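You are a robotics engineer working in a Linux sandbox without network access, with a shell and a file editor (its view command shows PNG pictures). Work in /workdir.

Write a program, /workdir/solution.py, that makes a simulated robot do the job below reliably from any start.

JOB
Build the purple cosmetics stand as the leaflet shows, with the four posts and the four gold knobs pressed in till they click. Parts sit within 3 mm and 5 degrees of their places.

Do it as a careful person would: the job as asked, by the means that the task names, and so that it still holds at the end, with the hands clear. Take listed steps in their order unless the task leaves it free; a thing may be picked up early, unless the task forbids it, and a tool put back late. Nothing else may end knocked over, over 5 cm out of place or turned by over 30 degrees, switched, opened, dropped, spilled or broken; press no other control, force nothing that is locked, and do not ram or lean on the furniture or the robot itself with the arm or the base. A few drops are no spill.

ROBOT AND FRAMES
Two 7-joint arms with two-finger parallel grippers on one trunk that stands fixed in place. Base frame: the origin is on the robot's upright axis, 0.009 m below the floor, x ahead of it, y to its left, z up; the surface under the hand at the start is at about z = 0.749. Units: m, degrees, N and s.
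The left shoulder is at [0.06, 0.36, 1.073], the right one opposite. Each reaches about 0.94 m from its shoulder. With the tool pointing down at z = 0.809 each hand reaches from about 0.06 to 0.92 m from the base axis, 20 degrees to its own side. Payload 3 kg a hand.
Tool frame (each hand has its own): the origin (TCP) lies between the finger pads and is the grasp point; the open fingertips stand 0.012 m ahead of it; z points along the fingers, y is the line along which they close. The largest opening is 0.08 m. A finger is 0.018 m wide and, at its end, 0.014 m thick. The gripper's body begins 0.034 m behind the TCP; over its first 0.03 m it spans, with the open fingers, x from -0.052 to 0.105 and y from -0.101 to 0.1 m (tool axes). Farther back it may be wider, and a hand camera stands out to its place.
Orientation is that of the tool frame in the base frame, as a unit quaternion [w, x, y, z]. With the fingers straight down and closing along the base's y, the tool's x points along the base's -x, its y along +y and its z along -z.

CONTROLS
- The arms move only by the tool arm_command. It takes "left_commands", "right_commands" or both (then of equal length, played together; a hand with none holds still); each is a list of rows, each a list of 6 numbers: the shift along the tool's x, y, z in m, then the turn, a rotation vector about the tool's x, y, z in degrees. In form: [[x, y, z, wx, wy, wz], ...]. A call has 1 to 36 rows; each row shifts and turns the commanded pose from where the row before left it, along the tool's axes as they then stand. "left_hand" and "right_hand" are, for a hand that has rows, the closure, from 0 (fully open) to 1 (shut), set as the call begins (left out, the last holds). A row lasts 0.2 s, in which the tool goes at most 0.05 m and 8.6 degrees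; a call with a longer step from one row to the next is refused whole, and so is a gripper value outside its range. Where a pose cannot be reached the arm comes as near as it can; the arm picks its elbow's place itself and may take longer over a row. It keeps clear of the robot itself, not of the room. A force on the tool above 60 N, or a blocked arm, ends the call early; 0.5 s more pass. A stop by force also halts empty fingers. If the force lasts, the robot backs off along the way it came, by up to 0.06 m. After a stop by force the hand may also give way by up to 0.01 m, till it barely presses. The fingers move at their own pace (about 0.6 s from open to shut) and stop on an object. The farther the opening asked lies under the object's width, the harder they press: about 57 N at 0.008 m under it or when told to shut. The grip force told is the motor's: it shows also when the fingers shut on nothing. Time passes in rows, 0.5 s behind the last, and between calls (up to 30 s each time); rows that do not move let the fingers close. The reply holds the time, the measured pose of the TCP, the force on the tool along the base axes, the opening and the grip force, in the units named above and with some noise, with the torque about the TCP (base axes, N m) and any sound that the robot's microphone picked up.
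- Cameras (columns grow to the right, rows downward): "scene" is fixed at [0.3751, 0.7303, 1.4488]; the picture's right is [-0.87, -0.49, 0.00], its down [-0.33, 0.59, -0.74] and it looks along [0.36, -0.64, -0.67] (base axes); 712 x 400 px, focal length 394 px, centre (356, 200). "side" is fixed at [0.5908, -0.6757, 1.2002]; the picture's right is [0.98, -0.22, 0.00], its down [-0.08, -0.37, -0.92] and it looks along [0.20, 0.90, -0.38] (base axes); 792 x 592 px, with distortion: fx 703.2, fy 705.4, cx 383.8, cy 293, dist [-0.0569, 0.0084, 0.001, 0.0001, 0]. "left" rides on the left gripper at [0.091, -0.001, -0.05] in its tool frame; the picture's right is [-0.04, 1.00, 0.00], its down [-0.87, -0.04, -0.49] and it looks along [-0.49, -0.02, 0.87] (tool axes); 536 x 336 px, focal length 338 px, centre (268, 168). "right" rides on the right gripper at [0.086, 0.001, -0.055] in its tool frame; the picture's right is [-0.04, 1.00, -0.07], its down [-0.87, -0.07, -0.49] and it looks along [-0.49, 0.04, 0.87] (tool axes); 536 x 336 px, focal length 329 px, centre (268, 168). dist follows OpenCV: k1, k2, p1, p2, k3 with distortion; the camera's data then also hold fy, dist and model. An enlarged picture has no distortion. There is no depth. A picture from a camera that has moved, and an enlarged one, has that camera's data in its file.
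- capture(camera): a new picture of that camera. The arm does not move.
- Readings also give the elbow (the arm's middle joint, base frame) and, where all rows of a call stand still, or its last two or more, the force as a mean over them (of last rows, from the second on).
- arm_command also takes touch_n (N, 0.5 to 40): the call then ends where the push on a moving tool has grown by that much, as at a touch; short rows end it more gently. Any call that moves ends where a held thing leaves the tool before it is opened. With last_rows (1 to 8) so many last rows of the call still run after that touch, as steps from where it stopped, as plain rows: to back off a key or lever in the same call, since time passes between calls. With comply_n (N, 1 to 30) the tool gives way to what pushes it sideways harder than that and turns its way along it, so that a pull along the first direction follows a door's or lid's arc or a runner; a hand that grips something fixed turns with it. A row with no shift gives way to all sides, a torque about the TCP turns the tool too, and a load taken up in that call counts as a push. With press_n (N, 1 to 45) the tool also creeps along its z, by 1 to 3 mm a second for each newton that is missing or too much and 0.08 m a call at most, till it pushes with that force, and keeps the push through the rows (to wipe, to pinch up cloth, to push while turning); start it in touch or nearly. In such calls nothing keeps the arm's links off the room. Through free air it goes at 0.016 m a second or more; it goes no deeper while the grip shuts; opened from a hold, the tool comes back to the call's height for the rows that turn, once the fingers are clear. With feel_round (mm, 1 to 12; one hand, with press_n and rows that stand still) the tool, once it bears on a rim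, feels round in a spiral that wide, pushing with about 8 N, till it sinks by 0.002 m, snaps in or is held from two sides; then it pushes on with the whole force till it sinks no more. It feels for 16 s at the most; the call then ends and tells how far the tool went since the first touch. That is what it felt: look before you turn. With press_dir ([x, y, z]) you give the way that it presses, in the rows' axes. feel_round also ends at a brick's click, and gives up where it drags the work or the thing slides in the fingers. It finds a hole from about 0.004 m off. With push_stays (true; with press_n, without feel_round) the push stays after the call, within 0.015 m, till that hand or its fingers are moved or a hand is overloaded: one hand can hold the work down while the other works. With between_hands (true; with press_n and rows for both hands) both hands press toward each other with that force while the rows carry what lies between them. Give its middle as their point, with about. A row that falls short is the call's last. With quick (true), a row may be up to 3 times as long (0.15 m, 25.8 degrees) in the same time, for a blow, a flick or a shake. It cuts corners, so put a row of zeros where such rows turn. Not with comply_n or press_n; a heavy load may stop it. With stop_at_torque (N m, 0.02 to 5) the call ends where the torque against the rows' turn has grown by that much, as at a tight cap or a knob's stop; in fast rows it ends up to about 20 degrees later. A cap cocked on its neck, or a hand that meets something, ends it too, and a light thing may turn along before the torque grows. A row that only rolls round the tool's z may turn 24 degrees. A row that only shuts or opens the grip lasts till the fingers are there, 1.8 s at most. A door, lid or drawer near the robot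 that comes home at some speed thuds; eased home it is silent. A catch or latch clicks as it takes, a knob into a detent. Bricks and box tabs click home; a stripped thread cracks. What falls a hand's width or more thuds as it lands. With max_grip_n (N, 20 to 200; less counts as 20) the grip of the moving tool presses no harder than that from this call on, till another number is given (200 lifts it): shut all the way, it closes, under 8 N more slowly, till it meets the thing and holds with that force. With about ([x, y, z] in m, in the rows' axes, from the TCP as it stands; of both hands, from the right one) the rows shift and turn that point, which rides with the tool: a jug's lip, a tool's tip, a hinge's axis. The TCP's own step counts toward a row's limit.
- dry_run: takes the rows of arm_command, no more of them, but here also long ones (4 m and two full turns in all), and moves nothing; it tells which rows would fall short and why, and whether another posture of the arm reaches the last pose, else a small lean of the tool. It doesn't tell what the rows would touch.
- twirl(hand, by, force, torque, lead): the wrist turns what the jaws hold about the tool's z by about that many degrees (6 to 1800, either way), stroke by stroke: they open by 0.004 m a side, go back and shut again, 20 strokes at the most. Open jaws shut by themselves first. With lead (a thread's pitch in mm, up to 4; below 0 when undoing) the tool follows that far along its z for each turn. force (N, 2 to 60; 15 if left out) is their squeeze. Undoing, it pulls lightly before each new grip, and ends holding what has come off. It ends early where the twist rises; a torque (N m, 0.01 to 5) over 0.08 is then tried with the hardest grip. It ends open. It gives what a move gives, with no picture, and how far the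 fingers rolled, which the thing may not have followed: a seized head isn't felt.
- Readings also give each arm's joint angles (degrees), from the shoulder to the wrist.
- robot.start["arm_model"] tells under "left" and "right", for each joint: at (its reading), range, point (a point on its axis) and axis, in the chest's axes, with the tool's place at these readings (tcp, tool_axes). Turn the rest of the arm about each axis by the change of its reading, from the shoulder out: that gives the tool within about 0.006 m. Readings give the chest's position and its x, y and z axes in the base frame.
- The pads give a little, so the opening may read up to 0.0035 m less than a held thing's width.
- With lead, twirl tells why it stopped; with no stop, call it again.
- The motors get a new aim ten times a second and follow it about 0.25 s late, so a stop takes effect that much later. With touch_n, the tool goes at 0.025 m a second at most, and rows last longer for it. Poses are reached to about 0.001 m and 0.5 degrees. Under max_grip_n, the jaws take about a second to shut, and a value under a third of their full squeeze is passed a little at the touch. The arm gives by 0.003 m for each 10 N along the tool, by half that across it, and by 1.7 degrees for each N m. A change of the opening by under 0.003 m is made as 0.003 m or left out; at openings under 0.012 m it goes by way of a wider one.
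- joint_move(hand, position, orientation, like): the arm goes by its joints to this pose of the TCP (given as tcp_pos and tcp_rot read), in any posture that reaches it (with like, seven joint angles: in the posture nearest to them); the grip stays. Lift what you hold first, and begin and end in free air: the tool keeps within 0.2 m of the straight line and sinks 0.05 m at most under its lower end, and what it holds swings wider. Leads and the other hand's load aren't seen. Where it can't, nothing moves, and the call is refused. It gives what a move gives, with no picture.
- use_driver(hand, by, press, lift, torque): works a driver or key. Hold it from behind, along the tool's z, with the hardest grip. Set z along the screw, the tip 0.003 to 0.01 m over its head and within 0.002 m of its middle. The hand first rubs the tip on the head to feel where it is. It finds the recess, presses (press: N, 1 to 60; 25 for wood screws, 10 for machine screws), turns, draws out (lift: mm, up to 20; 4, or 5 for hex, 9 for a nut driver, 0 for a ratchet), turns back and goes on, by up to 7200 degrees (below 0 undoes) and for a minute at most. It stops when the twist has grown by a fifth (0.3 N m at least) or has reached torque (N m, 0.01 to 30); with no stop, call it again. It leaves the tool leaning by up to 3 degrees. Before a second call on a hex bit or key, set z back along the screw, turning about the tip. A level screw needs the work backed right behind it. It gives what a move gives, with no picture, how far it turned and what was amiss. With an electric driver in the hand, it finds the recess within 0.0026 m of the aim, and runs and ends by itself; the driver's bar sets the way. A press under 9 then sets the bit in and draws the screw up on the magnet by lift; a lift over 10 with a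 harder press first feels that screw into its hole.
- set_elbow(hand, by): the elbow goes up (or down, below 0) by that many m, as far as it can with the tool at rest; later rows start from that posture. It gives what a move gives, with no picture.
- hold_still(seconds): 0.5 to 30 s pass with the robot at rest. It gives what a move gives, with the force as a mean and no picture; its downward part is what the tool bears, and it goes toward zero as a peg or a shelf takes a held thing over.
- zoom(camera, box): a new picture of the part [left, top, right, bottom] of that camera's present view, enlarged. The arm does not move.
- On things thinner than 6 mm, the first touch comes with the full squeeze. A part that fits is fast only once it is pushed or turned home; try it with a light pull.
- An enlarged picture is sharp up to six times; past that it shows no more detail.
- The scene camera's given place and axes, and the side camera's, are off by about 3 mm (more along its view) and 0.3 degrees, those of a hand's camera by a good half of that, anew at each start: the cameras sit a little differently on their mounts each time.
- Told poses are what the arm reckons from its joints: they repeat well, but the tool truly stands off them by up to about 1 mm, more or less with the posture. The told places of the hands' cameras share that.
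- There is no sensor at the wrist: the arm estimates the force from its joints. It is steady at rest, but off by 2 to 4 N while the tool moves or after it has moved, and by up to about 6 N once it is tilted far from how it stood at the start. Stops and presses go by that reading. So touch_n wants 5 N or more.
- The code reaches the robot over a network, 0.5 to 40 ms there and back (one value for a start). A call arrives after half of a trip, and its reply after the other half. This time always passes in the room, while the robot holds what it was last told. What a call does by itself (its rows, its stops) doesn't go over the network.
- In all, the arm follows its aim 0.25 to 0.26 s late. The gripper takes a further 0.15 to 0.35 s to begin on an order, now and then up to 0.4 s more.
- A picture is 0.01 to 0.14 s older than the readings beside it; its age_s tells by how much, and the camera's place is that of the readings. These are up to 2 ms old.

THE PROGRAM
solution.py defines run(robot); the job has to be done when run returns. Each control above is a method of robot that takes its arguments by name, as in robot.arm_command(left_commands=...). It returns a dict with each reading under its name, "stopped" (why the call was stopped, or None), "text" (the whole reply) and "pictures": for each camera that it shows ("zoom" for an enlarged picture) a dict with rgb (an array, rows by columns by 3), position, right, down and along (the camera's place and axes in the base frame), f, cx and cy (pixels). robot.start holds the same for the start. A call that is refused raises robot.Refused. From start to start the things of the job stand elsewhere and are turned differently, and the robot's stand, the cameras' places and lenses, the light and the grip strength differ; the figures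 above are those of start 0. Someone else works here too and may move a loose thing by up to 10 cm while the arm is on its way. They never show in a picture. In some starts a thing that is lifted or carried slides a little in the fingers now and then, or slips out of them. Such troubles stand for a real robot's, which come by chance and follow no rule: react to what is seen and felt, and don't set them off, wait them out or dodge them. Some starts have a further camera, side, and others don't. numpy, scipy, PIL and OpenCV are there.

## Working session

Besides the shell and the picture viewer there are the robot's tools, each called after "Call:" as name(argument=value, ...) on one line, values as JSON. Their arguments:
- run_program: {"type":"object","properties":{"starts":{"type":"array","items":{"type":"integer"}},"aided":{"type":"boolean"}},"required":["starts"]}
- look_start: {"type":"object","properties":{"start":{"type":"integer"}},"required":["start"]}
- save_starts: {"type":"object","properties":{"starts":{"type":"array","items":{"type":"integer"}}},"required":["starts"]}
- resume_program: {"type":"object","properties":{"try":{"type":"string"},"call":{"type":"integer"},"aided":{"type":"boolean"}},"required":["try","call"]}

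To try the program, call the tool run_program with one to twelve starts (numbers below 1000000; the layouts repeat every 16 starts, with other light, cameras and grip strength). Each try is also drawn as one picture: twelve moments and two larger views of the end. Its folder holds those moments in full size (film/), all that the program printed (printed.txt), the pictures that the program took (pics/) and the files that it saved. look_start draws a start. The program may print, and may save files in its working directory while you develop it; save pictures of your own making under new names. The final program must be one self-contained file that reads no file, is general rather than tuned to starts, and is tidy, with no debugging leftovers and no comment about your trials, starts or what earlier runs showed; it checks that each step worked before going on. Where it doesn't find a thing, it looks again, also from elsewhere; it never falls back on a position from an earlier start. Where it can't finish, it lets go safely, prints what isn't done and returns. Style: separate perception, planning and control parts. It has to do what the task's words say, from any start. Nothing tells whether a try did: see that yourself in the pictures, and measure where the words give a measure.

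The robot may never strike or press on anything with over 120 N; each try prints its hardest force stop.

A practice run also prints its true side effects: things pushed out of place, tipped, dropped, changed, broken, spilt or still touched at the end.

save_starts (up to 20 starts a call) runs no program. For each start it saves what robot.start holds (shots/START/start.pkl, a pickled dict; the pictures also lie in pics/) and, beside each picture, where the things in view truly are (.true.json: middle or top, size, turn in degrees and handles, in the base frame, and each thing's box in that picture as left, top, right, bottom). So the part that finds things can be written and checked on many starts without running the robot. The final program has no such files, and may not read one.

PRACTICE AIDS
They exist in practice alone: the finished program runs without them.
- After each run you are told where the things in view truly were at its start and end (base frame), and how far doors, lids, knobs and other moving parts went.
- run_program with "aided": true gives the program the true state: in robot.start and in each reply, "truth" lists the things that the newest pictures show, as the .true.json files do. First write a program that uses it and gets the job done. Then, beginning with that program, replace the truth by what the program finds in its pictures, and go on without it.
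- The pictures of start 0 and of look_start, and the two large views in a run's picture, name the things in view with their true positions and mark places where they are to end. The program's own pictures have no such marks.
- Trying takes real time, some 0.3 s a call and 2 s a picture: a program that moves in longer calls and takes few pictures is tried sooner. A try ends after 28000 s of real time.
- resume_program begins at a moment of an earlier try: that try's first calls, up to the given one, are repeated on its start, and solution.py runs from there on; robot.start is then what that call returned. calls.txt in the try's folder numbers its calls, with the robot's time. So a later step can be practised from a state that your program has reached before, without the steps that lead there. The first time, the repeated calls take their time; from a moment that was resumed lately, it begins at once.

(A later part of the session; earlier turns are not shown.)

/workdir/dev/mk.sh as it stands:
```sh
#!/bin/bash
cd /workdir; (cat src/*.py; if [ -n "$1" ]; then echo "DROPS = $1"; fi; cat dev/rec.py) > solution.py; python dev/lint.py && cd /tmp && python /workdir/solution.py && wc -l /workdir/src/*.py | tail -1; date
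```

```bash
cd /workdir && dev/mk.sh && mkdir -p bak/src_ctx11 && cp src/*.py bak/src_ctx11/ && df -h . | tail -1
```

```text
  2435 total
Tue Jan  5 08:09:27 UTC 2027
/dev/vda        252G   12G   70G  15% /
```

Call:
run_program(starts=[12804,12805,12806,12807,12808,12809,12810,12811,12812,12813,12814,12815])

```text
start 12804: the program ran to its end; ended at 990 s after 515 calls; force stops 0; side effects: none; picture: runs/059_start12804/film.png
truly, at the start (base frame, m): bottom shelf middle [0.631, 0.05, 0.776], turned -160.0 degrees; top shelf middle [0.706, 0.328, 0.776], turned 98.0 degrees; stand post middle [0.735, -0.073, 0.831], turned 63.0 degrees; stand post middle [0.831, -0.07, 0.831], turned 91.0 degrees; stand post middle [0.743, -0.132, 0.831], turned 139.0 degrees; stand post middle [0.822, -0.157, 0.831], turned -78.0 degrees; post knob middle [0.511, 0.179, 0.758], turned -86.0 degrees; post knob middle [0.673, -0.235, 0.759], turned -33.0 degrees; post knob middle [0.871, -0.255, 0.759], turned -111.0 degrees; post knob middle [0.641, -0.171, 0.772], turned -163.0 degrees; stand board middle [0.743, 0.074, 0.76], turned -85.0 degrees
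truly, at the end (base frame, m): bottom shelf middle [0.675, 0.058, 0.776], turned 100.0 degrees; top shelf middle [0.675, 0.058, 0.891], turned 100.0 degrees; stand post middle [0.638, -0.038, 0.846], turned 70.0 degrees; stand post middle [0.712, 0.154, 0.846], turned 109.0 degrees; stand post middle [0.608, 0.137, 0.846], turned 163.0 degrees; stand post middle [0.742, -0.02, 0.846], turned -58.0 degrees; post knob middle [0.712, 0.154, 0.918], turned -136.0 degrees; post knob middle [0.608, 0.137, 0.918], turned -8.0 degrees; post knob middle [0.742, -0.02, 0.918], turned -49.0 degrees; post knob middle [0.638, -0.038, 0.918], turned -146.0 degrees
The stand is built.

start 12805: the program ran to its end; ended at 682 s after 387 calls; force stops 0; side effects: none; picture: runs/059_start12805/film.png
truly, at the start (base frame, m): bottom shelf middle [0.748, -0.117, 0.776], turned 83.0 degrees; top shelf middle [0.789, 0.087, 0.776], turned -179.0 degrees; stand post middle [0.752, -0.263, 0.836], turned 80.0 degrees; stand post middle [0.809, -0.285, 0.836], turned -77.0 degrees; stand post middle [0.739, -0.357, 0.836], turned 9.0 degrees; stand post middle [0.824, -0.366, 0.836], turned -34.0 degrees; post knob middle [0.661, -0.268, 0.772], turned 49.0 degrees; post knob middle [0.784, -0.372, 0.772], turned 135.0 degrees; post knob middle [0.703, -0.291, 0.772], turned -45.0 degrees; post knob middle [0.595, -0.3, 0.772], turned -165.0 degrees; stand board middle [0.769, -0.099, 0.759], turned -96.0 degrees
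truly, at the end (base frame, m): bottom shelf middle [0.75, -0.115, 0.776], turned 83.0 degrees; top shelf middle [0.751, -0.115, 0.902], turned -97.0 degrees; stand post middle [0.704, -0.012, 0.853], turned 132.0 degrees; stand post middle [0.797, -0.218, 0.853], turned -74.0 degrees; stand post middle [0.682, -0.205, 0.853], turned 28.0 degrees; stand post middle [0.819, -0.026, 0.853], turned -55.0 degrees; post knob middle [0.704, -0.012, 0.932], turned 20.0 degrees; post knob middle [0.819, -0.026, 0.932], turned 84.0 degrees; post knob middle [0.797, -0.218, 0.932], turned -44.0 degrees; post knob middle [0.682, -0.205, 0.932], turned -143.0 degrees
The stand is built.

start 12806: the program ran to its end; ended at 836 s after 453 calls; force stops 0; side effects: none; picture: runs/059_start12806/film.png
truly, at the start (base frame, m): bottom shelf middle [0.779, -0.004, 0.765], turned -92.0 degrees; top shelf middle [0.756, 0.225, 0.765], turned 20.0 degrees; stand post middle [0.771, -0.188, 0.825], turned -22.0 degrees; stand post middle [0.86, -0.206, 0.825], turned 152.0 degrees; stand post middle [0.761, -0.239, 0.825], turned -146.0 degrees; stand post middle [0.831, -0.249, 0.825], turned -59.0 degrees; post knob middle [0.678, -0.255, 0.761], turned 114.0 degrees; post knob middle [0.614, -0.12, 0.761], turned 75.0 degrees; post knob middle [0.598, -0.007, 0.761], turned 114.0 degrees; post knob middle [0.624, -0.305, 0.761], turned -62.0 degrees; stand board middle [0.764, -0.024, 0.748], turned -88.0 degrees
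truly, at the end (base frame, m): bottom shelf middle [0.721, -0.021, 0.765], turned -62.0 degrees; top shelf middle [0.721, -0.021, 0.891], turned -62.0 degrees; stand post middle [0.716, -0.133, 0.841], turned -13.0 degrees; stand post middle [0.818, -0.079, 0.841], turned -163.0 degrees; stand post middle [0.625, 0.037, 0.841], turned -116.0 degrees; stand post middle [0.726, 0.091, 0.841], turned -54.0 degrees; post knob middle [0.726, 0.091, 0.92], turned 54.0 degrees; post knob middle [0.716, -0.133, 0.92], turned 104.0 degrees; post knob middle [0.818, -0.079, 0.92], turned 76.0 degrees; post knob middle [0.625, 0.037, 0.92], turned -93.0 degrees
The stand is built.

start 12807: the program ran to its end; ended at 748 s after 407 calls; force stops 0; side effects: none; picture: runs/059_start12807/film.png
truly, at the start (base frame, m): bottom shelf middle [0.707, -0.26, 0.771], turned -30.0 degrees; top shelf middle [0.792, -0.035, 0.771], turned 146.0 degrees; stand post middle [0.669, -0.411, 0.829], turned 144.0 degrees; stand post middle [0.742, -0.388, 0.829], turned -13.0 degrees; stand post middle [0.667, -0.452, 0.829], turned 175.0 degrees; stand post middle [0.726, -0.459, 0.829], turned 116.0 degrees; post knob middle [0.577, -0.167, 0.767], turned -112.0 degrees; post knob middle [0.554, -0.538, 0.753], turned -12.0 degrees; post knob middle [0.663, -0.58, 0.753], turned 180.0 degrees; post knob middle [0.627, -0.483, 0.767], turned 27.0 degrees; stand board middle [0.72, -0.228, 0.754], turned -103.0 degrees
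truly, at the end (base frame, m): bottom shelf middle [0.709, -0.261, 0.771], turned -29.0 degrees; top shelf middle [0.709, -0.261, 0.894], turned 151.0 degrees; stand post middle [0.764, -0.356, 0.846], turned 138.0 degrees; stand post middle [0.819, -0.258, 0.846], turned -48.0 degrees; stand post middle [0.654, -0.165, 0.846], turned -160.0 degrees; stand post middle [0.599, -0.263, 0.846], turned 132.0 degrees; post knob middle [0.654, -0.165, 0.922], turned -172.0 degrees; post knob middle [0.599, -0.263, 0.922], turned 41.0 degrees; post knob middle [0.819, -0.258, 0.922], turned 127.0 degrees; post knob middle [0.764, -0.356, 0.922], turned 42.0 degrees
Setback: the knob is not where it was.
The stand is built.

start 12808: the program ran to its end; ended at 841 s after 463 calls; force stops 0; side effects: none; picture: runs/059_start12808/film.png
truly, at the start (base frame, m): bottom shelf middle [0.767, 0.058, 0.767], turned 50.0 degrees; top shelf middle [0.779, 0.306, 0.767], turned 29.0 degrees; stand post middle [0.788, -0.101, 0.825], turned 58.0 degrees; stand post middle [0.868, -0.095, 0.825], turned -106.0 degrees; stand post middle [0.794, -0.171, 0.825], turned 67.0 degrees; stand post middle [0.881, -0.189, 0.825], turned 156.0 degrees; post knob middle [0.639, -0.176, 0.763], turned 110.0 degrees; post knob middle [0.731, -0.202, 0.763], turned -40.0 degrees; post knob middle [0.799, -0.232, 0.749], turned -70.0 degrees; post knob middle [0.754, -0.259, 0.749], turned -165.0 degrees; stand board middle [0.776, 0.059, 0.75], turned -86.0 degrees
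truly, at the end (base frame, m): bottom shelf middle [0.698, 0.029, 0.767], turned 99.0 degrees; top shelf middle [0.698, 0.029, 0.889], turned 99.0 degrees; stand post middle [0.658, -0.074, 0.841], turned 59.0 degrees; stand post middle [0.738, 0.131, 0.841], turned -98.0 degrees; stand post middle [0.627, 0.112, 0.841], turned 93.0 degrees; stand post middle [0.769, -0.055, 0.841], turned -148.0 degrees; post knob middle [0.658, -0.074, 0.918], turned 127.0 degrees; post knob middle [0.627, 0.112, 0.918], turned -17.0 degrees; post knob middle [0.738, 0.131, 0.918], turned -122.0 degrees; post knob middle [0.769, -0.055, 0.918], turned -164.0 degrees
The stand is built.

start 12809: the program ran to its end; ended at 807 s after 409 calls; force stops 0; side effects: none; picture: runs/059_start12809/film.png
truly, at the start (base frame, m): bottom shelf middle [0.621, -0.102, 0.775], turned -4.0 degrees; top shelf middle [0.662, 0.211, 0.775], turned 143.0 degrees; stand post middle [0.692, -0.24, 0.836], turned 58.0 degrees; stand post middle [0.8, -0.235, 0.836], turned -25.0 degrees; stand post middle [0.695, -0.32, 0.836], turned -125.0 degrees; stand post middle [0.797, -0.307, 0.836], turned -89.0 degrees; post knob middle [0.632, -0.343, 0.771], turned 78.0 degrees; post knob middle [0.547, -0.216, 0.771], turned -129.0 degrees; post knob middle [0.586, -0.249, 0.771], turned 50.0 degrees; post knob middle [0.824, -0.326, 0.771], turned 162.0 degrees; stand board middle [0.724, -0.065, 0.758], turned -92.0 degrees
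truly, at the end (base frame, m): bottom shelf middle [0.675, -0.082, 0.775], turned -5.0 degrees; top shelf middle [0.675, -0.083, 0.902], turned 175.0 degrees; stand post middle [0.768, -0.148, 0.852], turned 71.0 degrees; stand post middle [0.777, -0.032, 0.852], turned -25.0 degrees; stand post middle [0.582, -0.017, 0.852], turned -91.0 degrees; stand post middle [0.573, -0.133, 0.852], turned -74.0 degrees; post knob middle [0.582, -0.017, 0.932], turned 59.0 degrees; post knob middle [0.768, -0.148, 0.932], turned -179.0 degrees; post knob middle [0.777, -0.032, 0.932], turned -30.0 degrees; post knob middle [0.573, -0.133, 0.932], turned -105.0 degrees
The stand is built.

start 12810: the program ran to its end; ended at 716 s after 410 calls; force stops 0; side effects: none; picture: runs/059_start12810/film.png
truly, at the start (base frame, m): bottom shelf middle [0.667, -0.019, 0.764], turned -12.0 degrees; top shelf middle [0.672, 0.219, 0.764], turned -170.0 degrees; stand post middle [0.702, -0.125, 0.82], turned 98.0 degrees; stand post middle [0.799, -0.127, 0.82], turned 43.0 degrees; stand post middle [0.746, -0.188, 0.82], turned 61.0 degrees; stand post middle [0.786, -0.187, 0.82], turned 138.0 degrees; post knob middle [0.659, -0.22, 0.76], turned -94.0 degrees; post knob middle [0.907, -0.262, 0.746], turned -129.0 degrees; post knob middle [0.627, -0.145, 0.76], turned 108.0 degrees; post knob middle [0.691, -0.241, 0.76], turned -65.0 degrees; stand board middle [0.707, 0.019, 0.747], turned -84.0 degrees
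truly, at the end (base frame, m): bottom shelf middle [0.67, -0.019, 0.764], turned -12.0 degrees; top shelf middle [0.67, -0.019, 0.881], turned 168.0 degrees; stand post middle [0.592, 0.052, 0.835], turned 119.0 degrees; stand post middle [0.769, 0.015, 0.835], turned 0.0 degrees; stand post middle [0.747, -0.091, 0.835], turned 87.0 degrees; stand post middle [0.57, -0.053, 0.835], turned 156.0 degrees; post knob middle [0.747, -0.091, 0.908], turned -148.0 degrees; post knob middle [0.769, 0.015, 0.908], turned -156.0 degrees; post knob middle [0.592, 0.052, 0.908], turned 124.0 degrees; post knob middle [0.57, -0.053, 0.908], turned -40.0 degrees
The stand is built.

start 12811: the program ran to its end; ended at 870 s after 490 calls; force stops 0; side effects: none; picture: runs/059_start12811/film.png
truly, at the start (base frame, m): bottom shelf middle [0.784, -0.051, 0.761], turned -135.0 degrees; top shelf middle [0.753, 0.211, 0.761], turned 47.0 degrees; stand post middle [0.759, -0.187, 0.817], turned 77.0 degrees; stand post middle [0.859, -0.196, 0.817], turned -126.0 degrees; stand post middle [0.761, -0.277, 0.817], turned 60.0 degrees; stand post middle [0.854, -0.264, 0.817], turned -64.0 degrees; post knob middle [0.611, -0.233, 0.757], turned -154.0 degrees; post knob middle [0.891, -0.267, 0.757], turned -71.0 degrees; post knob middle [0.628, -0.068, 0.757], turned 153.0 degrees; post knob middle [0.707, -0.352, 0.744], turned 87.0 degrees; stand board middle [0.771, -0.054, 0.745], turned -93.0 degrees
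truly, at the end (base frame, m): bottom shelf middle [0.708, -0.051, 0.761], turned 93.0 degrees; top shelf middle [0.708, -0.051, 0.879], turned 93.0 degrees; stand post middle [0.767, -0.14, 0.833], turned 76.0 degrees; stand post middle [0.658, -0.145, 0.833], turned -46.0 degrees; stand post middle [0.65, 0.037, 0.833], turned 89.0 degrees; stand post middle [0.758, 0.042, 0.833], turned -45.0 degrees; post knob middle [0.767, -0.14, 0.907], turned 149.0 degrees; post knob middle [0.758, 0.042, 0.907], turned -30.0 degrees; post knob middle [0.65, 0.037, 0.907], turned -160.0 degrees; post knob middle [0.658, -0.145, 0.907], turned 83.0 degrees
The stand is built.

start 12812: the program ran to its end; ended at 696 s after 398 calls; force stops 0; side effects: none; picture: runs/059_start12812/film.png
truly, at the start (base frame, m): bottom shelf middle [0.681, -0.156, 0.779], turned -106.0 degrees; top shelf middle [0.749, 0.047, 0.779], turned -4.0 degrees; stand post middle [0.715, -0.365, 0.839], turned -140.0 degrees; stand post middle [0.796, -0.348, 0.839], turned -83.0 degrees; stand post middle [0.706, -0.409, 0.839], turned 83.0 degrees; stand post middle [0.8, -0.4, 0.839], turned 36.0 degrees; post knob middle [0.563, -0.269, 0.775], turned 41.0 degrees; post knob middle [0.843, -0.446, 0.775], turned -111.0 degrees; post knob middle [0.619, -0.375, 0.775], turned -65.0 degrees; post knob middle [0.528, -0.473, 0.761], turned 133.0 degrees; stand board middle [0.733, -0.175, 0.762], turned -97.0 degrees; stand leaflet middle [0.997, -0.206, 0.881], turned -97.0 degrees
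truly, at the end (base frame, m): bottom shelf middle [0.68, -0.154, 0.779], turned -106.0 degrees; top shelf middle [0.68, -0.154, 0.905], turned 74.0 degrees; stand post middle [0.708, -0.263, 0.855], turned -136.0 degrees; stand post middle [0.762, -0.078, 0.855], turned -80.0 degrees; stand post middle [0.651, -0.046, 0.855], turned 119.0 degrees; stand post middle [0.598, -0.231, 0.855], turned 47.0 degrees; post knob middle [0.762, -0.078, 0.933], turned 62.0 degrees; post knob middle [0.708, -0.263, 0.933], turned -74.0 degrees; post knob middle [0.651, -0.046, 0.933], turned -96.0 degrees; post knob middle [0.598, -0.231, 0.933], turned 162.0 degrees; perfume box middle [0.671, -0.746, 0.768], turned -144.0 degrees
The stand is built.

start 12813: the program ran to its end; ended at 732 s after 425 calls; force stops 0; side effects: none; picture: runs/059_start12813/film.png
truly, at the start (base frame, m): bottom shelf middle [0.744, -0.098, 0.771], turned -29.0 degrees; top shelf middle [0.737, 0.168, 0.771], turned -136.0 degrees; stand post middle [0.734, -0.251, 0.831], turned -8.0 degrees; stand post middle [0.835, -0.26, 0.831], turned -114.0 degrees; stand post middle [0.754, -0.307, 0.831], turned 52.0 degrees; stand post middle [0.836, -0.305, 0.831], turned -108.0 degrees; post knob middle [0.624, -0.383, 0.753], turned 133.0 degrees; post knob middle [0.708, -0.377, 0.753], turned -172.0 degrees; post knob middle [0.647, -0.29, 0.767], turned 174.0 degrees; post knob middle [0.584, -0.149, 0.767], turned 28.0 degrees
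truly, at the end (base frame, m): bottom shelf middle [0.742, -0.099, 0.771], turned -31.0 degrees; top shelf middle [0.742, -0.098, 0.896], turned -31.0 degrees; stand post middle [0.63, -0.099, 0.847], turned 8.0 degrees; stand post middle [0.855, -0.098, 0.847], turned -74.0 degrees; stand post middle [0.688, 0.0, 0.847], turned 74.0 degrees; stand post middle [0.796, -0.197, 0.847], turned -102.0 degrees; post knob middle [0.796, -0.197, 0.925], turned 95.0 degrees; post knob middle [0.855, -0.098, 0.925], turned -96.0 degrees; post knob middle [0.63, -0.099, 0.925], turned 137.0 degrees; post knob middle [0.688, 0.0, 0.925], turned -54.0 degrees
Setback: the post slipped out of the right hand.
The stand is built.

start 12814: the program ran to its end; ended at 864 s after 493 calls; force stops 0; side effects: none; picture: runs/059_start12814/film.png
truly, at the start (base frame, m): bottom shelf middle [0.685, -0.033, 0.776], turned -175.0 degrees; top shelf middle [0.654, 0.169, 0.776], turned -48.0 degrees; stand post middle [0.753, -0.262, 0.834], turned 21.0 degrees; stand post middle [0.827, -0.224, 0.834], turned 131.0 degrees; stand post middle [0.729, -0.329, 0.834], turned 76.0 degrees; stand post middle [0.795, -0.308, 0.834], turned 20.0 degrees; post knob middle [0.71, -0.398, 0.758], turned -174.0 degrees; post knob middle [0.664, -0.392, 0.758], turned 34.0 degrees; post knob middle [0.574, -0.315, 0.772], turned -111.0 degrees; post knob middle [0.607, -0.21, 0.772], turned 108.0 degrees; stand board middle [0.763, -0.08, 0.759], turned -96.0 degrees; perfume box middle [0.695, -0.664, 0.764], turned -101.0 degrees
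truly, at the end (base frame, m): bottom shelf middle [0.716, -0.09, 0.776], turned 114.0 degrees; top shelf middle [0.716, -0.09, 0.898], turned -66.0 degrees; stand post middle [0.704, -0.199, 0.85], turned 37.0 degrees; stand post middle [0.806, -0.153, 0.85], turned 140.0 degrees; stand post middle [0.627, -0.028, 0.85], turned 109.0 degrees; stand post middle [0.729, 0.018, 0.85], turned 43.0 degrees; post knob middle [0.806, -0.153, 0.926], turned 148.0 degrees; post knob middle [0.704, -0.199, 0.926], turned 68.0 degrees; post knob middle [0.627, -0.028, 0.926], turned -68.0 degrees; post knob middle [0.729, 0.018, 0.926], turned 43.0 degrees; perfume box middle [0.695, -0.664, 0.764], turned -101.0 degrees
Setback: the right hand did not get hold of the knob.
The stand is built.

start 12815: the program ran to its end; ended at 811 s after 444 calls; force stops 0; side effects: none; picture: runs/059_start12815/film.png
truly, at the start (base frame, m): bottom shelf middle [0.629, -0.061, 0.769], turned 97.0 degrees; top shelf middle [0.73, 0.177, 0.769], turned -167.0 degrees; stand post middle [0.709, -0.277, 0.826], turned -135.0 degrees; stand post middle [0.791, -0.241, 0.826], turned 160.0 degrees; stand post middle [0.67, -0.308, 0.826], turned -22.0 degrees; stand post middle [0.772, -0.307, 0.826], turned 147.0 degrees; post knob middle [0.607, -0.436, 0.751], turned 51.0 degrees; post knob middle [0.633, -0.34, 0.765], turned -89.0 degrees; post knob middle [0.748, -0.128, 0.765], turned -174.0 degrees; post knob middle [0.778, -0.45, 0.751], turned -6.0 degrees; stand board middle [0.74, -0.099, 0.752], turned -102.0 degrees
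truly, at the end (base frame, m): bottom shelf middle [0.661, -0.069, 0.769], turned 77.0 degrees; top shelf middle [0.661, -0.069, 0.889], turned -103.0 degrees; stand post middle [0.628, 0.033, 0.842], turned -114.0 degrees; stand post middle [0.735, 0.008, 0.842], turned 151.0 degrees; stand post middle [0.694, -0.171, 0.842], turned -17.0 degrees; stand post middle [0.587, -0.147, 0.842], turned 168.0 degrees; post knob middle [0.694, -0.171, 0.916], turned 91.0 degrees; post knob middle [0.735, 0.008, 0.916], turned -146.0 degrees; post knob middle [0.628, 0.033, 0.916], turned 120.0 degrees; post knob middle [0.587, -0.147, 0.916], turned 26.0 degrees; perfume box middle [0.657, -0.74, 0.759], turned -73.0 degrees
The stand is built.
```

```bash
cd /workdir && cat src/*.py > solution.py && python dev/lint.py x; cd /tmp && python /workdir/solution.py && echo imports ok; cd /workdir; grep -nE "open\(|pickle|imwrite|imread|truth|TODO|debug|start [0-9]|trial" solution.py; awk 'length>120' solution.py | wc -l; head -40 solution.py
```

```text
long []
imports ok
0
"""Builds the cosmetics stand: four posts into the dark shelf, the light shelf on them, four knobs on top.

Geometry    poses, and solid models of the parts and of the hand
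Perception  finds those models in the pictures and fits them to the edges there
Planning    chooses arms, grasps, viewpoints, places and paths that are in reach and clear
Control     moves the arms, grips, presses and takes pictures
Task        the leaflet's steps, each checked and tried again if it went wrong

Lengths are in metres, except in the models' tables (mm). A pose is a 4 x 4 matrix in the base frame.
"""
from collections import Counter
from contextlib import suppress
from dataclasses import dataclass, field, replace
from functools import cached_property, lru_cache
from itertools import product

import cv2
import numpy as np
from scipy import ndimage
from scipy.linalg import block_diag
from scipy.spatial.transform import Rotation

# ======================================================================================================
# Geometry
# ======================================================================================================

MM = 0.001
DEG = np.pi / 180
X, Y, Z = np.eye(3)


def norm(v):
    return np.linalg.norm(v, axis=-1)


def unit(v):
    return v / np.maximum(norm(v), 1e-12)[..., None]


def heading(angle):
```

Call:
run_program(starts=[14400,14401,14402,14403,14404,14406,14408,14410,14411,14413,14415,14417])

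```text
start 14400: the program ran to its end; ended at 1098 s after 580 calls; force stops 0; side effects: none; picture: runs/060_start14400/film.png
truly, at the start (base frame, m): bottom shelf middle [0.747, 0.086, 0.778], turned 98.0 degrees; top shelf middle [0.662, 0.363, 0.776], turned 146.0 degrees; stand post middle [0.767, -0.038, 0.833], turned 163.0 degrees; stand post middle [0.843, -0.051, 0.833], turned 30.0 degrees; stand post middle [0.784, -0.104, 0.833], turned -14.0 degrees; stand post middle [0.856, -0.09, 0.833], turned 120.0 degrees; post knob middle [0.775, -0.161, 0.774], turned 152.0 degrees; post knob middle [0.898, -0.189, 0.76], turned -170.0 degrees; post knob middle [0.604, 0.098, 0.774], turned -69.0 degrees; post knob middle [0.663, -0.014, 0.774], turned 154.0 degrees; stand board middle [0.748, 0.092, 0.761], turned -83.0 degrees
truly, at the end (base frame, m): bottom shelf middle [0.67, 0.084, 0.778], turned 98.0 degrees; top shelf middle [0.67, 0.084, 0.895], turned -82.0 degrees; stand post middle [0.605, 0.166, 0.849], turned -171.0 degrees; stand post middle [0.711, 0.18, 0.849], turned 26.0 degrees; stand post middle [0.628, -0.012, 0.849], turned -4.0 degrees; stand post middle [0.735, 0.002, 0.849], turned 155.0 degrees; post knob middle [0.735, 0.002, 0.922], turned 136.0 degrees; post knob middle [0.711, 0.18, 0.922], turned 123.0 degrees; post knob middle [0.605, 0.166, 0.922], turned -59.0 degrees; post knob middle [0.628, -0.012, 0.922], turned -144.0 degrees
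The stand is built.

start 14401: the program ran to its end; ended at 1126 s after 556 calls; force stops 0; side effects: none; picture: runs/060_start14401/film.png
truly, at the start (base frame, m): bottom shelf middle [0.727, 0.003, 0.781], turned 174.0 degrees; top shelf middle [0.737, 0.257, 0.781], turned -153.0 degrees; stand post middle [0.787, -0.109, 0.84], turned -15.0 degrees; stand post middle [0.83, -0.108, 0.84], turned 179.0 degrees; stand post middle [0.791, -0.18, 0.84], turned -59.0 degrees; stand post middle [0.861, -0.192, 0.84], turned -56.0 degrees; post knob middle [0.603, 0.113, 0.777], turned 137.0 degrees; post knob middle [0.919, -0.263, 0.761], turned 5.0 degrees; post knob middle [0.795, -0.31, 0.761], turned 26.0 degrees; post knob middle [0.625, -0.213, 0.777], turned -77.0 degrees; stand board middle [0.756, 0.034, 0.763], turned -84.0 degrees
truly, at the end (base frame, m): bottom shelf middle [0.728, 0.003, 0.781], turned 174.0 degrees; top shelf middle [0.728, 0.003, 0.906], turned 174.0 degrees; stand post middle [0.638, 0.071, 0.857], turned 29.0 degrees; stand post middle [0.818, -0.064, 0.857], turned -174.0 degrees; stand post middle [0.626, -0.044, 0.857], turned -45.0 degrees; stand post middle [0.831, 0.05, 0.857], turned -86.0 degrees; post knob middle [0.626, -0.044, 0.935], turned 147.0 degrees; post knob middle [0.831, 0.05, 0.935], turned 96.0 degrees; post knob middle [0.818, -0.064, 0.935], turned 39.0 degrees; post knob middle [0.638, 0.071, 0.935], turned -130.0 degrees
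The stand is built.

start 14402: the program ran to its end; ended at 925 s after 510 calls; force stops 0; side effects: none; picture: runs/060_start14402/film.png
truly, at the start (base frame, m): bottom shelf middle [0.76, -0.05, 0.765], turned -8.0 degrees; top shelf middle [0.757, 0.195, 0.765], turned 51.0 degrees; stand post middle [0.757, -0.204, 0.82], turned 166.0 degrees; stand post middle [0.809, -0.189, 0.82], turned -76.0 degrees; stand post middle [0.731, -0.276, 0.82], turned 26.0 degrees; stand post middle [0.82, -0.245, 0.82], turned 165.0 degrees; post knob middle [0.624, -0.166, 0.762], turned 52.0 degrees; post knob middle [0.621, -0.219, 0.762], turned 42.0 degrees; post knob middle [0.6, -0.019, 0.749], turned 93.0 degrees; post knob middle [0.629, -0.318, 0.749], turned -35.0 degrees
truly, at the end (base frame, m): bottom shelf middle [0.761, -0.055, 0.765], turned -11.0 degrees; top shelf middle [0.761, -0.054, 0.88], turned 169.0 degrees; stand post middle [0.664, -0.09, 0.835], turned -150.0 degrees; stand post middle [0.838, -0.123, 0.835], turned -103.0 degrees; stand post middle [0.684, 0.014, 0.835], turned 42.0 degrees; stand post middle [0.857, -0.019, 0.835], turned 142.0 degrees; post knob middle [0.838, -0.123, 0.907], turned -26.0 degrees; post knob middle [0.684, 0.014, 0.907], turned 19.0 degrees; post knob middle [0.857, -0.019, 0.907], turned 105.0 degrees; post knob middle [0.664, -0.09, 0.907], turned -39.0 degrees; perfume box middle [0.738, -0.686, 0.777], turned -174.0 degrees
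Setback: the post does not go onto its seat.
The stand is built.

start 14403: the program ran to its end; ended at 1032 s after 524 calls; force stops 0; side effects: none; picture: runs/060_start14403/film.png
truly, at the start (base frame, m): bottom shelf middle [0.625, 0.167, 0.771], turned 23.0 degrees; top shelf middle [0.722, 0.376, 0.771], turned -177.0 degrees; stand post middle [0.723, -0.046, 0.831], turned 177.0 degrees; stand post middle [0.819, -0.059, 0.831], turned -32.0 degrees; stand post middle [0.757, -0.115, 0.831], turned 63.0 degrees; stand post middle [0.824, -0.09, 0.831], turned -61.0 degrees; post knob middle [0.588, 0.038, 0.767], turned 98.0 degrees; post knob middle [0.845, -0.244, 0.753], turned -137.0 degrees; post knob middle [0.662, 0.016, 0.767], turned -91.0 degrees; post knob middle [0.689, -0.259, 0.753], turned -152.0 degrees; stand board middle [0.735, 0.12, 0.754], turned -84.0 degrees; perfume box middle [0.87, -0.527, 0.785], turned -93.0 degrees
truly, at the end (base frame, m): bottom shelf middle [0.657, 0.1, 0.771], turned -77.0 degrees; top shelf middle [0.658, 0.1, 0.897], turned -78.0 degrees; stand post middle [0.622, -0.007, 0.847], turned -172.0 degrees; stand post middle [0.693, 0.206, 0.847], turned -36.0 degrees; stand post middle [0.58, 0.182, 0.847], turned 77.0 degrees; stand post middle [0.735, 0.018, 0.847], turned -51.0 degrees; post knob middle [0.735, 0.018, 0.926], turned 77.0 degrees; post knob middle [0.693, 0.206, 0.926], turned -80.0 degrees; post knob middle [0.622, -0.007, 0.926], turned 7.0 degrees; post knob middle [0.58, 0.182, 0.926], turned -120.0 degrees
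The stand is built.

start 14404: the program ran to its end; ended at 1108 s after 567 calls; force stops 0; side effects: none; picture: runs/060_start14404/film.png
truly, at the start (base frame, m): bottom shelf middle [0.631, 0.05, 0.776], turned -160.0 degrees; top shelf middle [0.706, 0.328, 0.776], turned 98.0 degrees; stand post middle [0.735, -0.073, 0.831], turned 63.0 degrees; stand post middle [0.831, -0.07, 0.831], turned 91.0 degrees; stand post middle [0.743, -0.132, 0.831], turned 139.0 degrees; stand post middle [0.822, -0.157, 0.831], turned -78.0 degrees; post knob middle [0.553, 0.18, 0.758], turned -88.0 degrees; post knob middle [0.673, -0.235, 0.759], turned -33.0 degrees; post knob middle [0.871, -0.255, 0.759], turned -111.0 degrees; post knob middle [0.641, -0.171, 0.772], turned -163.0 degrees; perfume box middle [0.82, -0.518, 0.767], turned -114.0 degrees; stand board middle [0.743, 0.074, 0.76], turned -85.0 degrees
truly, at the end (base frame, m): bottom shelf middle [0.684, 0.052, 0.776], turned 109.0 degrees; top shelf middle [0.684, 0.053, 0.891], turned 109.0 degrees; stand post middle [0.606, 0.119, 0.846], turned 45.0 degrees; stand post middle [0.706, 0.153, 0.846], turned 128.0 degrees; stand post middle [0.663, -0.049, 0.846], turned 105.0 degrees; stand post middle [0.763, -0.015, 0.846], turned -64.0 degrees; post knob middle [0.763, -0.015, 0.918], turned -159.0 degrees; post knob middle [0.606, 0.119, 0.918], turned -14.0 degrees; post knob middle [0.706, 0.153, 0.918], turned -78.0 degrees; post knob middle [0.663, -0.049, 0.918], turned 50.0 degrees
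Setback: the post slipped out of the right hand.
Setback: the knob slipped out of the right hand.
Setback: the knob slipped out of the right hand.
The stand is built.

start 14406: the program ran to its end; ended at 888 s after 476 calls; force stops 0; side effects: none; picture: runs/060_start14406/film.png
truly, at the start (base frame, m): bottom shelf middle [0.779, -0.004, 0.765], turned -92.0 degrees; top shelf middle [0.756, 0.225, 0.765], turned 20.0 degrees; stand post middle [0.771, -0.188, 0.825], turned -22.0 degrees; stand post middle [0.86, -0.206, 0.825], turned 152.0 degrees; stand post middle [0.761, -0.239, 0.825], turned -146.0 degrees; stand post middle [0.831, -0.249, 0.825], turned -59.0 degrees; post knob middle [0.678, -0.255, 0.761], turned 114.0 degrees; post knob middle [0.614, -0.12, 0.761], turned 75.0 degrees; post knob middle [0.598, -0.007, 0.761], turned 114.0 degrees; post knob middle [0.624, -0.305, 0.761], turned -62.0 degrees; stand board middle [0.764, -0.024, 0.748], turned -88.0 degrees
truly, at the end (base frame, m): bottom shelf middle [0.717, -0.021, 0.765], turned -64.0 degrees; top shelf middle [0.718, -0.021, 0.891], turned -64.0 degrees; stand post middle [0.709, -0.133, 0.841], turned -16.0 degrees; stand post middle [0.812, -0.082, 0.841], turned -166.0 degrees; stand post middle [0.623, 0.04, 0.841], turned -119.0 degrees; stand post middle [0.726, 0.091, 0.841], turned -63.0 degrees; post knob middle [0.812, -0.082, 0.92], turned 29.0 degrees; post knob middle [0.709, -0.133, 0.92], turned 101.0 degrees; post knob middle [0.726, 0.091, 0.92], turned 127.0 degrees; post knob middle [0.623, 0.04, 0.92], turned -1.0 degrees
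Setback: the knob is not where it was.
The stand is built.

start 14408: the program ran to its end; ended at 865 s after 467 calls; force stops 0; side effects: none; picture: runs/060_start14408/film.png
truly, at the start (base frame, m): bottom shelf middle [0.767, 0.058, 0.767], turned 50.0 degrees; top shelf middle [0.779, 0.305, 0.767], turned 29.0 degrees; stand post middle [0.788, -0.101, 0.825], turned 58.0 degrees; stand post middle [0.868, -0.095, 0.825], turned -106.0 degrees; stand post middle [0.794, -0.171, 0.825], turned 67.0 degrees; stand post middle [0.881, -0.189, 0.825], turned 156.0 degrees; post knob middle [0.639, -0.176, 0.763], turned 110.0 degrees; post knob middle [0.731, -0.203, 0.763], turned -40.0 degrees; post knob middle [0.798, -0.233, 0.749], turned -70.0 degrees; post knob middle [0.754, -0.259, 0.749], turned -165.0 degrees; stand board middle [0.776, 0.058, 0.75], turned -86.0 degrees
truly, at the end (base frame, m): bottom shelf middle [0.701, 0.029, 0.767], turned 101.0 degrees; top shelf middle [0.702, 0.029, 0.889], turned 101.0 degrees; stand post middle [0.629, 0.111, 0.841], turned 82.0 degrees; stand post middle [0.739, 0.132, 0.841], turned -44.0 degrees; stand post middle [0.664, -0.074, 0.841], turned 79.0 degrees; stand post middle [0.774, -0.054, 0.841], turned -149.0 degrees; post knob middle [0.629, 0.111, 0.918], turned 68.0 degrees; post knob middle [0.664, -0.074, 0.918], turned -32.0 degrees; post knob middle [0.739, 0.132, 0.918], turned -117.0 degrees; post knob middle [0.774, -0.054, 0.918], turned -162.0 degrees
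The stand is built.

start 14410: the program ran to its end; ended at 694 s after 407 calls; force stops 0; side effects: none; picture: runs/060_start14410/film.png
truly, at the start (base frame, m): bottom shelf middle [0.667, -0.019, 0.764], turned -12.0 degrees; top shelf middle [0.672, 0.219, 0.764], turned -170.0 degrees; stand post middle [0.702, -0.125, 0.82], turned 98.0 degrees; stand post middle [0.799, -0.127, 0.82], turned 43.0 degrees; stand post middle [0.746, -0.188, 0.82], turned 61.0 degrees; stand post middle [0.786, -0.187, 0.82], turned 138.0 degrees; post knob middle [0.659, -0.22, 0.76], turned -94.0 degrees; post knob middle [0.907, -0.262, 0.746], turned -129.0 degrees; post knob middle [0.627, -0.145, 0.76], turned 108.0 degrees; post knob middle [0.691, -0.241, 0.76], turned -65.0 degrees; stand board middle [0.707, 0.019, 0.747], turned -84.0 degrees; stand leaflet middle [1.001, 0.049, 0.867], turned -87.0 degrees
truly, at the end (base frame, m): bottom shelf middle [0.665, -0.019, 0.764], turned -13.0 degrees; top shelf middle [0.665, -0.019, 0.881], turned 168.0 degrees; stand post middle [0.588, 0.053, 0.835], turned 119.0 degrees; stand post middle [0.765, 0.014, 0.835], turned 0.0 degrees; stand post middle [0.742, -0.091, 0.835], turned 88.0 degrees; stand post middle [0.565, -0.052, 0.835], turned 156.0 degrees; post knob middle [0.742, -0.091, 0.908], turned -151.0 degrees; post knob middle [0.765, 0.014, 0.908], turned -148.0 degrees; post knob middle [0.588, 0.053, 0.908], turned 126.0 degrees; post knob middle [0.565, -0.052, 0.908], turned -41.0 degrees
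The stand is built.

start 14411: the program ran to its end; ended at 868 s after 481 calls; force stops 0; side effects: none; picture: runs/060_start14411/film.png
truly, at the start (base frame, m): bottom shelf middle [0.784, -0.051, 0.761], turned -135.0 degrees; top shelf middle [0.753, 0.211, 0.761], turned 47.0 degrees; stand post middle [0.759, -0.187, 0.817], turned 77.0 degrees; stand post middle [0.859, -0.195, 0.817], turned -126.0 degrees; stand post middle [0.761, -0.277, 0.817], turned 60.0 degrees; stand post middle [0.854, -0.264, 0.817], turned -64.0 degrees; post knob middle [0.611, -0.233, 0.757], turned -154.0 degrees; post knob middle [0.891, -0.267, 0.757], turned -71.0 degrees; post knob middle [0.628, -0.068, 0.757], turned 153.0 degrees; post knob middle [0.707, -0.352, 0.744], turned 87.0 degrees; stand board middle [0.771, -0.054, 0.745], turned -93.0 degrees
truly, at the end (base frame, m): bottom shelf middle [0.706, -0.052, 0.761], turned 95.0 degrees; top shelf middle [0.706, -0.052, 0.879], turned 95.0 degrees; stand post middle [0.767, -0.138, 0.833], turned 80.0 degrees; stand post middle [0.659, -0.147, 0.833], turned -44.0 degrees; stand post middle [0.644, 0.035, 0.833], turned 90.0 degrees; stand post middle [0.752, 0.044, 0.833], turned -45.0 degrees; post knob middle [0.659, -0.147, 0.907], turned -149.0 degrees; post knob middle [0.752, 0.044, 0.907], turned -36.0 degrees; post knob middle [0.644, 0.035, 0.907], turned -158.0 degrees; post knob middle [0.767, -0.138, 0.907], turned 84.0 degrees
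Setback: the right hand did not get hold of the knob.
The stand is built.

start 14413: the program ran to its end; ended at 4001 s after 1501 calls; force stops 0; side effects: cr knob4 on the floor; picture: runs/060_start14413/film.png
truly, at the start (base frame, m): bottom shelf middle [0.744, -0.098, 0.771], turned -29.0 degrees; top shelf middle [0.737, 0.168, 0.771], turned -136.0 degrees; stand post middle [0.734, -0.251, 0.831], turned -8.0 degrees; stand post middle [0.835, -0.26, 0.831], turned -114.0 degrees; stand post middle [0.754, -0.307, 0.831], turned 52.0 degrees; stand post middle [0.836, -0.305, 0.831], turned -108.0 degrees; post knob middle [0.624, -0.383, 0.753], turned 133.0 degrees; post knob middle [0.708, -0.377, 0.753], turned -172.0 degrees; post knob middle [0.647, -0.29, 0.767], turned 174.0 degrees; post knob middle [0.584, -0.149, 0.767], turned 28.0 degrees; stand board middle [0.748, -0.071, 0.754], turned -89.0 degrees; perfume box middle [0.788, -0.642, 0.758], turned -82.0 degrees
truly, at the end (base frame, m): bottom shelf middle [0.704, -0.032, 0.771], turned -28.0 degrees; top shelf middle [0.704, -0.031, 0.896], turned 152.0 degrees; stand post middle [0.592, -0.037, 0.847], turned 13.0 degrees; stand post middle [0.816, -0.027, 0.847], turned -153.0 degrees; stand post middle [0.646, 0.065, 0.847], turned 76.0 degrees; stand post middle [0.762, -0.128, 0.847], turned -101.0 degrees; post knob middle [0.762, -0.128, 0.925], turned 90.0 degrees; post knob middle [0.592, -0.037, 0.925], turned 169.0 degrees; post knob middle [0.646, 0.065, 0.925], turned 120.0 degrees; post knob middle [0.099, -0.229, 0.011], turned 121.0 degrees
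Setback: the knob slipped out of the left hand.
Setback: a knob is not to be found.
Setback: a knob is not to be found.
Setback: a knob is not to be found.
Setback: the right hand did not get where it was sent.
Setback: a knob is not to be found.
Setback: a knob is not to be found.
Setback: a knob is not to be found.
Setback: a knob is not to be found.
Setback: a knob is not to be found.
Setback: a knob is not to be found.
Not done; still to be put on and pressed home: 1 x knob.

start 14415: the program ran to its end; ended at 917 s after 495 calls; force stops 0; side effects: none; picture: runs/060_start14415/film.png
truly, at the start (base frame, m): bottom shelf middle [0.629, -0.061, 0.769], turned 97.0 degrees; top shelf middle [0.73, 0.177, 0.769], turned -167.0 degrees; stand post middle [0.709, -0.277, 0.826], turned -135.0 degrees; stand post middle [0.791, -0.241, 0.826], turned 160.0 degrees; stand post middle [0.67, -0.308, 0.826], turned -22.0 degrees; stand post middle [0.772, -0.307, 0.826], turned 147.0 degrees; post knob middle [0.607, -0.436, 0.751], turned 51.0 degrees; post knob middle [0.633, -0.34, 0.765], turned -89.0 degrees; post knob middle [0.748, -0.128, 0.765], turned -174.0 degrees; post knob middle [0.778, -0.45, 0.751], turned -6.0 degrees; stand board middle [0.74, -0.099, 0.752], turned -102.0 degrees
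truly, at the end (base frame, m): bottom shelf middle [0.661, -0.071, 0.769], turned 78.0 degrees; top shelf middle [0.661, -0.07, 0.889], turned -102.0 degrees; stand post middle [0.627, 0.031, 0.842], turned -112.0 degrees; stand post middle [0.734, 0.008, 0.842], turned 160.0 degrees; stand post middle [0.695, -0.172, 0.842], turned -13.0 degrees; stand post middle [0.587, -0.149, 0.842], turned 166.0 degrees; post knob middle [0.695, -0.172, 0.916], turned 96.0 degrees; post knob middle [0.627, 0.031, 0.916], turned -59.0 degrees; post knob middle [0.734, 0.008, 0.916], turned 83.0 degrees; post knob middle [0.587, -0.149, 0.916], turned 35.0 degrees; perfume box middle [0.657, -0.74, 0.759], turned -73.0 degrees
The stand is built.

start 14417: the program ran to its end; ended at 1325 s after 615 calls; force stops 0; side effects: none; picture: runs/060_start14417/film.png
truly, at the start (base frame, m): bottom shelf middle [0.727, 0.003, 0.781], turned 174.0 degrees; top shelf middle [0.737, 0.257, 0.781], turned -153.0 degrees; stand post middle [0.787, -0.109, 0.84], turned -15.0 degrees; stand post middle [0.83, -0.108, 0.84], turned 179.0 degrees; stand post middle [0.791, -0.18, 0.84], turned -59.0 degrees; stand post middle [0.861, -0.192, 0.84], turned -56.0 degrees; post knob middle [0.603, 0.113, 0.777], turned 137.0 degrees; post knob middle [0.923, -0.261, 0.761], turned 7.0 degrees; post knob middle [0.808, -0.307, 0.761], turned 55.0 degrees; post knob middle [0.625, -0.213, 0.777], turned -77.0 degrees; stand board middle [0.756, 0.034, 0.763], turned -84.0 degrees
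truly, at the end (base frame, m): bottom shelf middle [0.729, 0.003, 0.781], turned 174.0 degrees; top shelf middle [0.73, 0.003, 0.906], turned 174.0 degrees; stand post middle [0.638, 0.069, 0.857], turned 28.0 degrees; stand post middle [0.82, -0.064, 0.857], turned -172.0 degrees; stand post middle [0.627, -0.045, 0.857], turned -46.0 degrees; stand post middle [0.831, 0.051, 0.857], turned -88.0 degrees; post knob middle [0.638, 0.069, 0.935], turned 110.0 degrees; post knob middle [0.831, 0.051, 0.935], turned -127.0 degrees; post knob middle [0.82, -0.064, 0.935], turned 17.0 degrees; post knob middle [0.627, -0.045, 0.935], turned 61.0 degrees
Setback: the knob slipped out of the right hand.
Setback: the left hand did not get hold of the knob.
Setback: the knob is not where it was.
The stand is built.
```

View /workdir/runs/060_start14413/film.png

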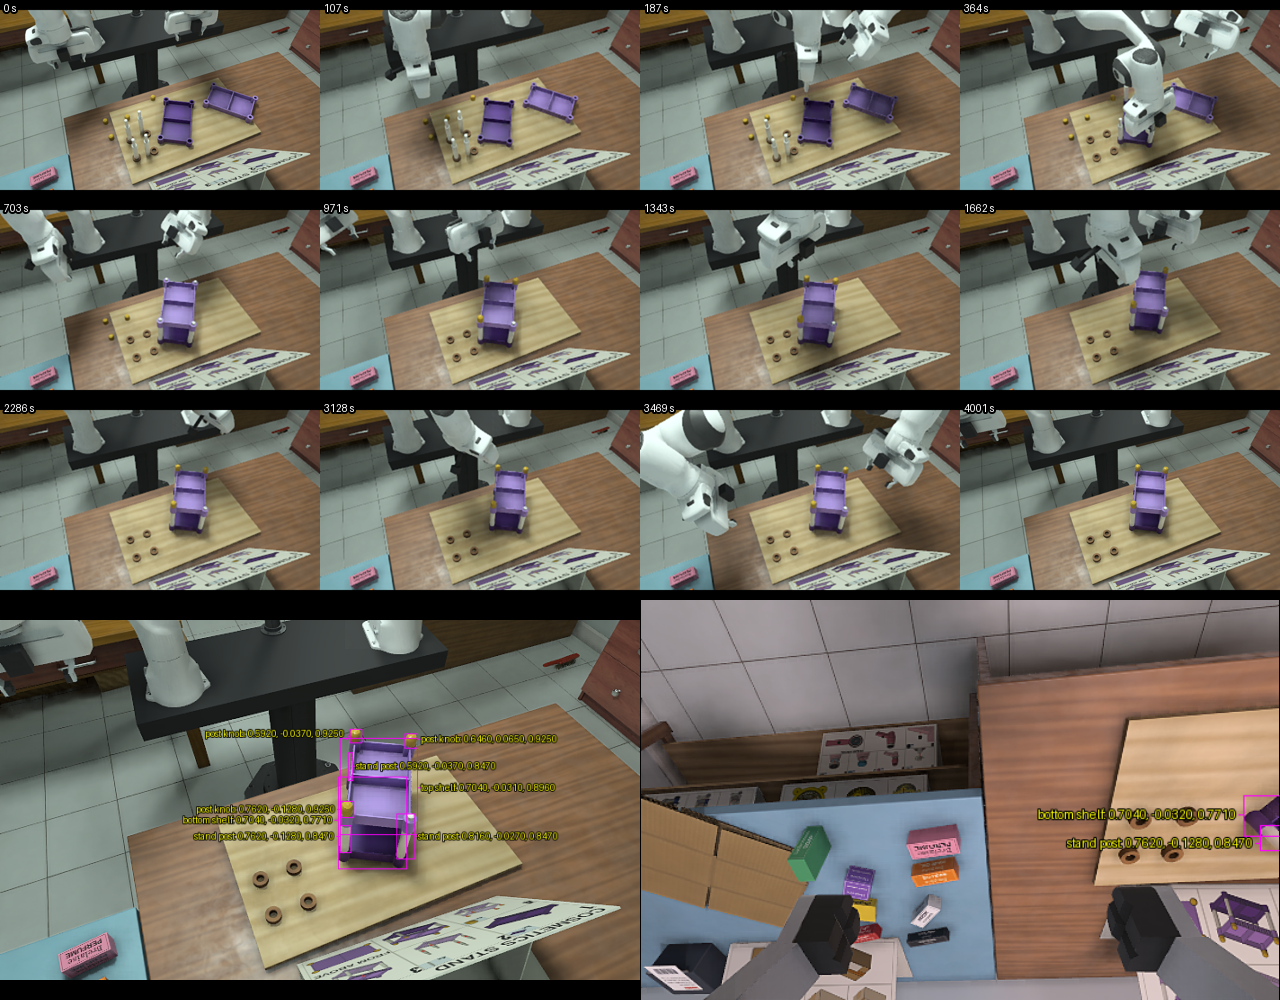

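```bash
cd /workdir/runs/060_start14413 && head -3 calls.txt | cut -c1-250; grep -n -i -E "left the|held thing|thud|stopped" calls.txt | cut -c1-250 | head; wc -l calls.txt; ls pics | grep -v json | sed -n 60,150p | tr '\n' ' '
```

```text
1 0.0 s capture
2 0.1 s capture
3 3.8 s arm_command
1499 calls.txt
1045_zoom.png 1047_zoom.png 1049_zoom.png 1051_zoom.png 1053_zoom.png 1055_zoom.png 1057_zoom.png 1059_right.png 105_zoom.png 1061_left.png 1063_left.png 1065_right.png 1067_zoom.png 1069_zoom.png 106_zoom.png 1070_zoom.png 1072_zoom.png 1074_zoom.png 1076_zoom.png 1079_right.png 1082_left.png 1084_zoom.png 1086_zoom.png 1088_zoom.png 1090_zoom.png 1094_zoom.png 1096_zoom.png 1099_zoom.png 1101_zoom.png 1104_zoom.png 1105_zoom.png 1108_zoom.png 1109_zoom.png 110_zoom.png 1113_zoom.png 1115_zoom.png 1117_zoom.png 1118_zoom.png 1119_zoom.png 1121_zoom.png 1123_zoom.png 1126_zoom.png 1127_zoom.png 1129_left.png 1131_right.png 1133_zoom.png 1135_zoom.png 1137_zoom.png 1139_zoom.png 1141_zoom.png 1143_zoom.png 1145_zoom.png 1148_zoom.png 1152_zoom.png 1154_right.png 1157_left.png 1159_zoom.png 1161_zoom.png 1163_zoom.png 1165_zoom.png 1168_zoom.png 1170_zoom.png 1173_zoom.png 1175_zoom.png 1179_zoom.png 1181_zoom.png 1184_zoom.png 1187_right.png 1190_left.png 1192_left.png 1194_right.png 1196_right.png 1198_left.png 1200_zoom.png 1202_zoom.png 1204_zoom.png 1206_zoom.png 1209_zoom.png 1211_zoom.png 1214_zoom.png 1216_zoom.png 1219_zoom.png 1221_zoom.png 1223_zoom.png 1226_zoom.png 1228_zoom.png 1230_zoom.png 1231_zoom.png 1232_zoom.png 1233_zoom.png 1235_zoom.png 
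```

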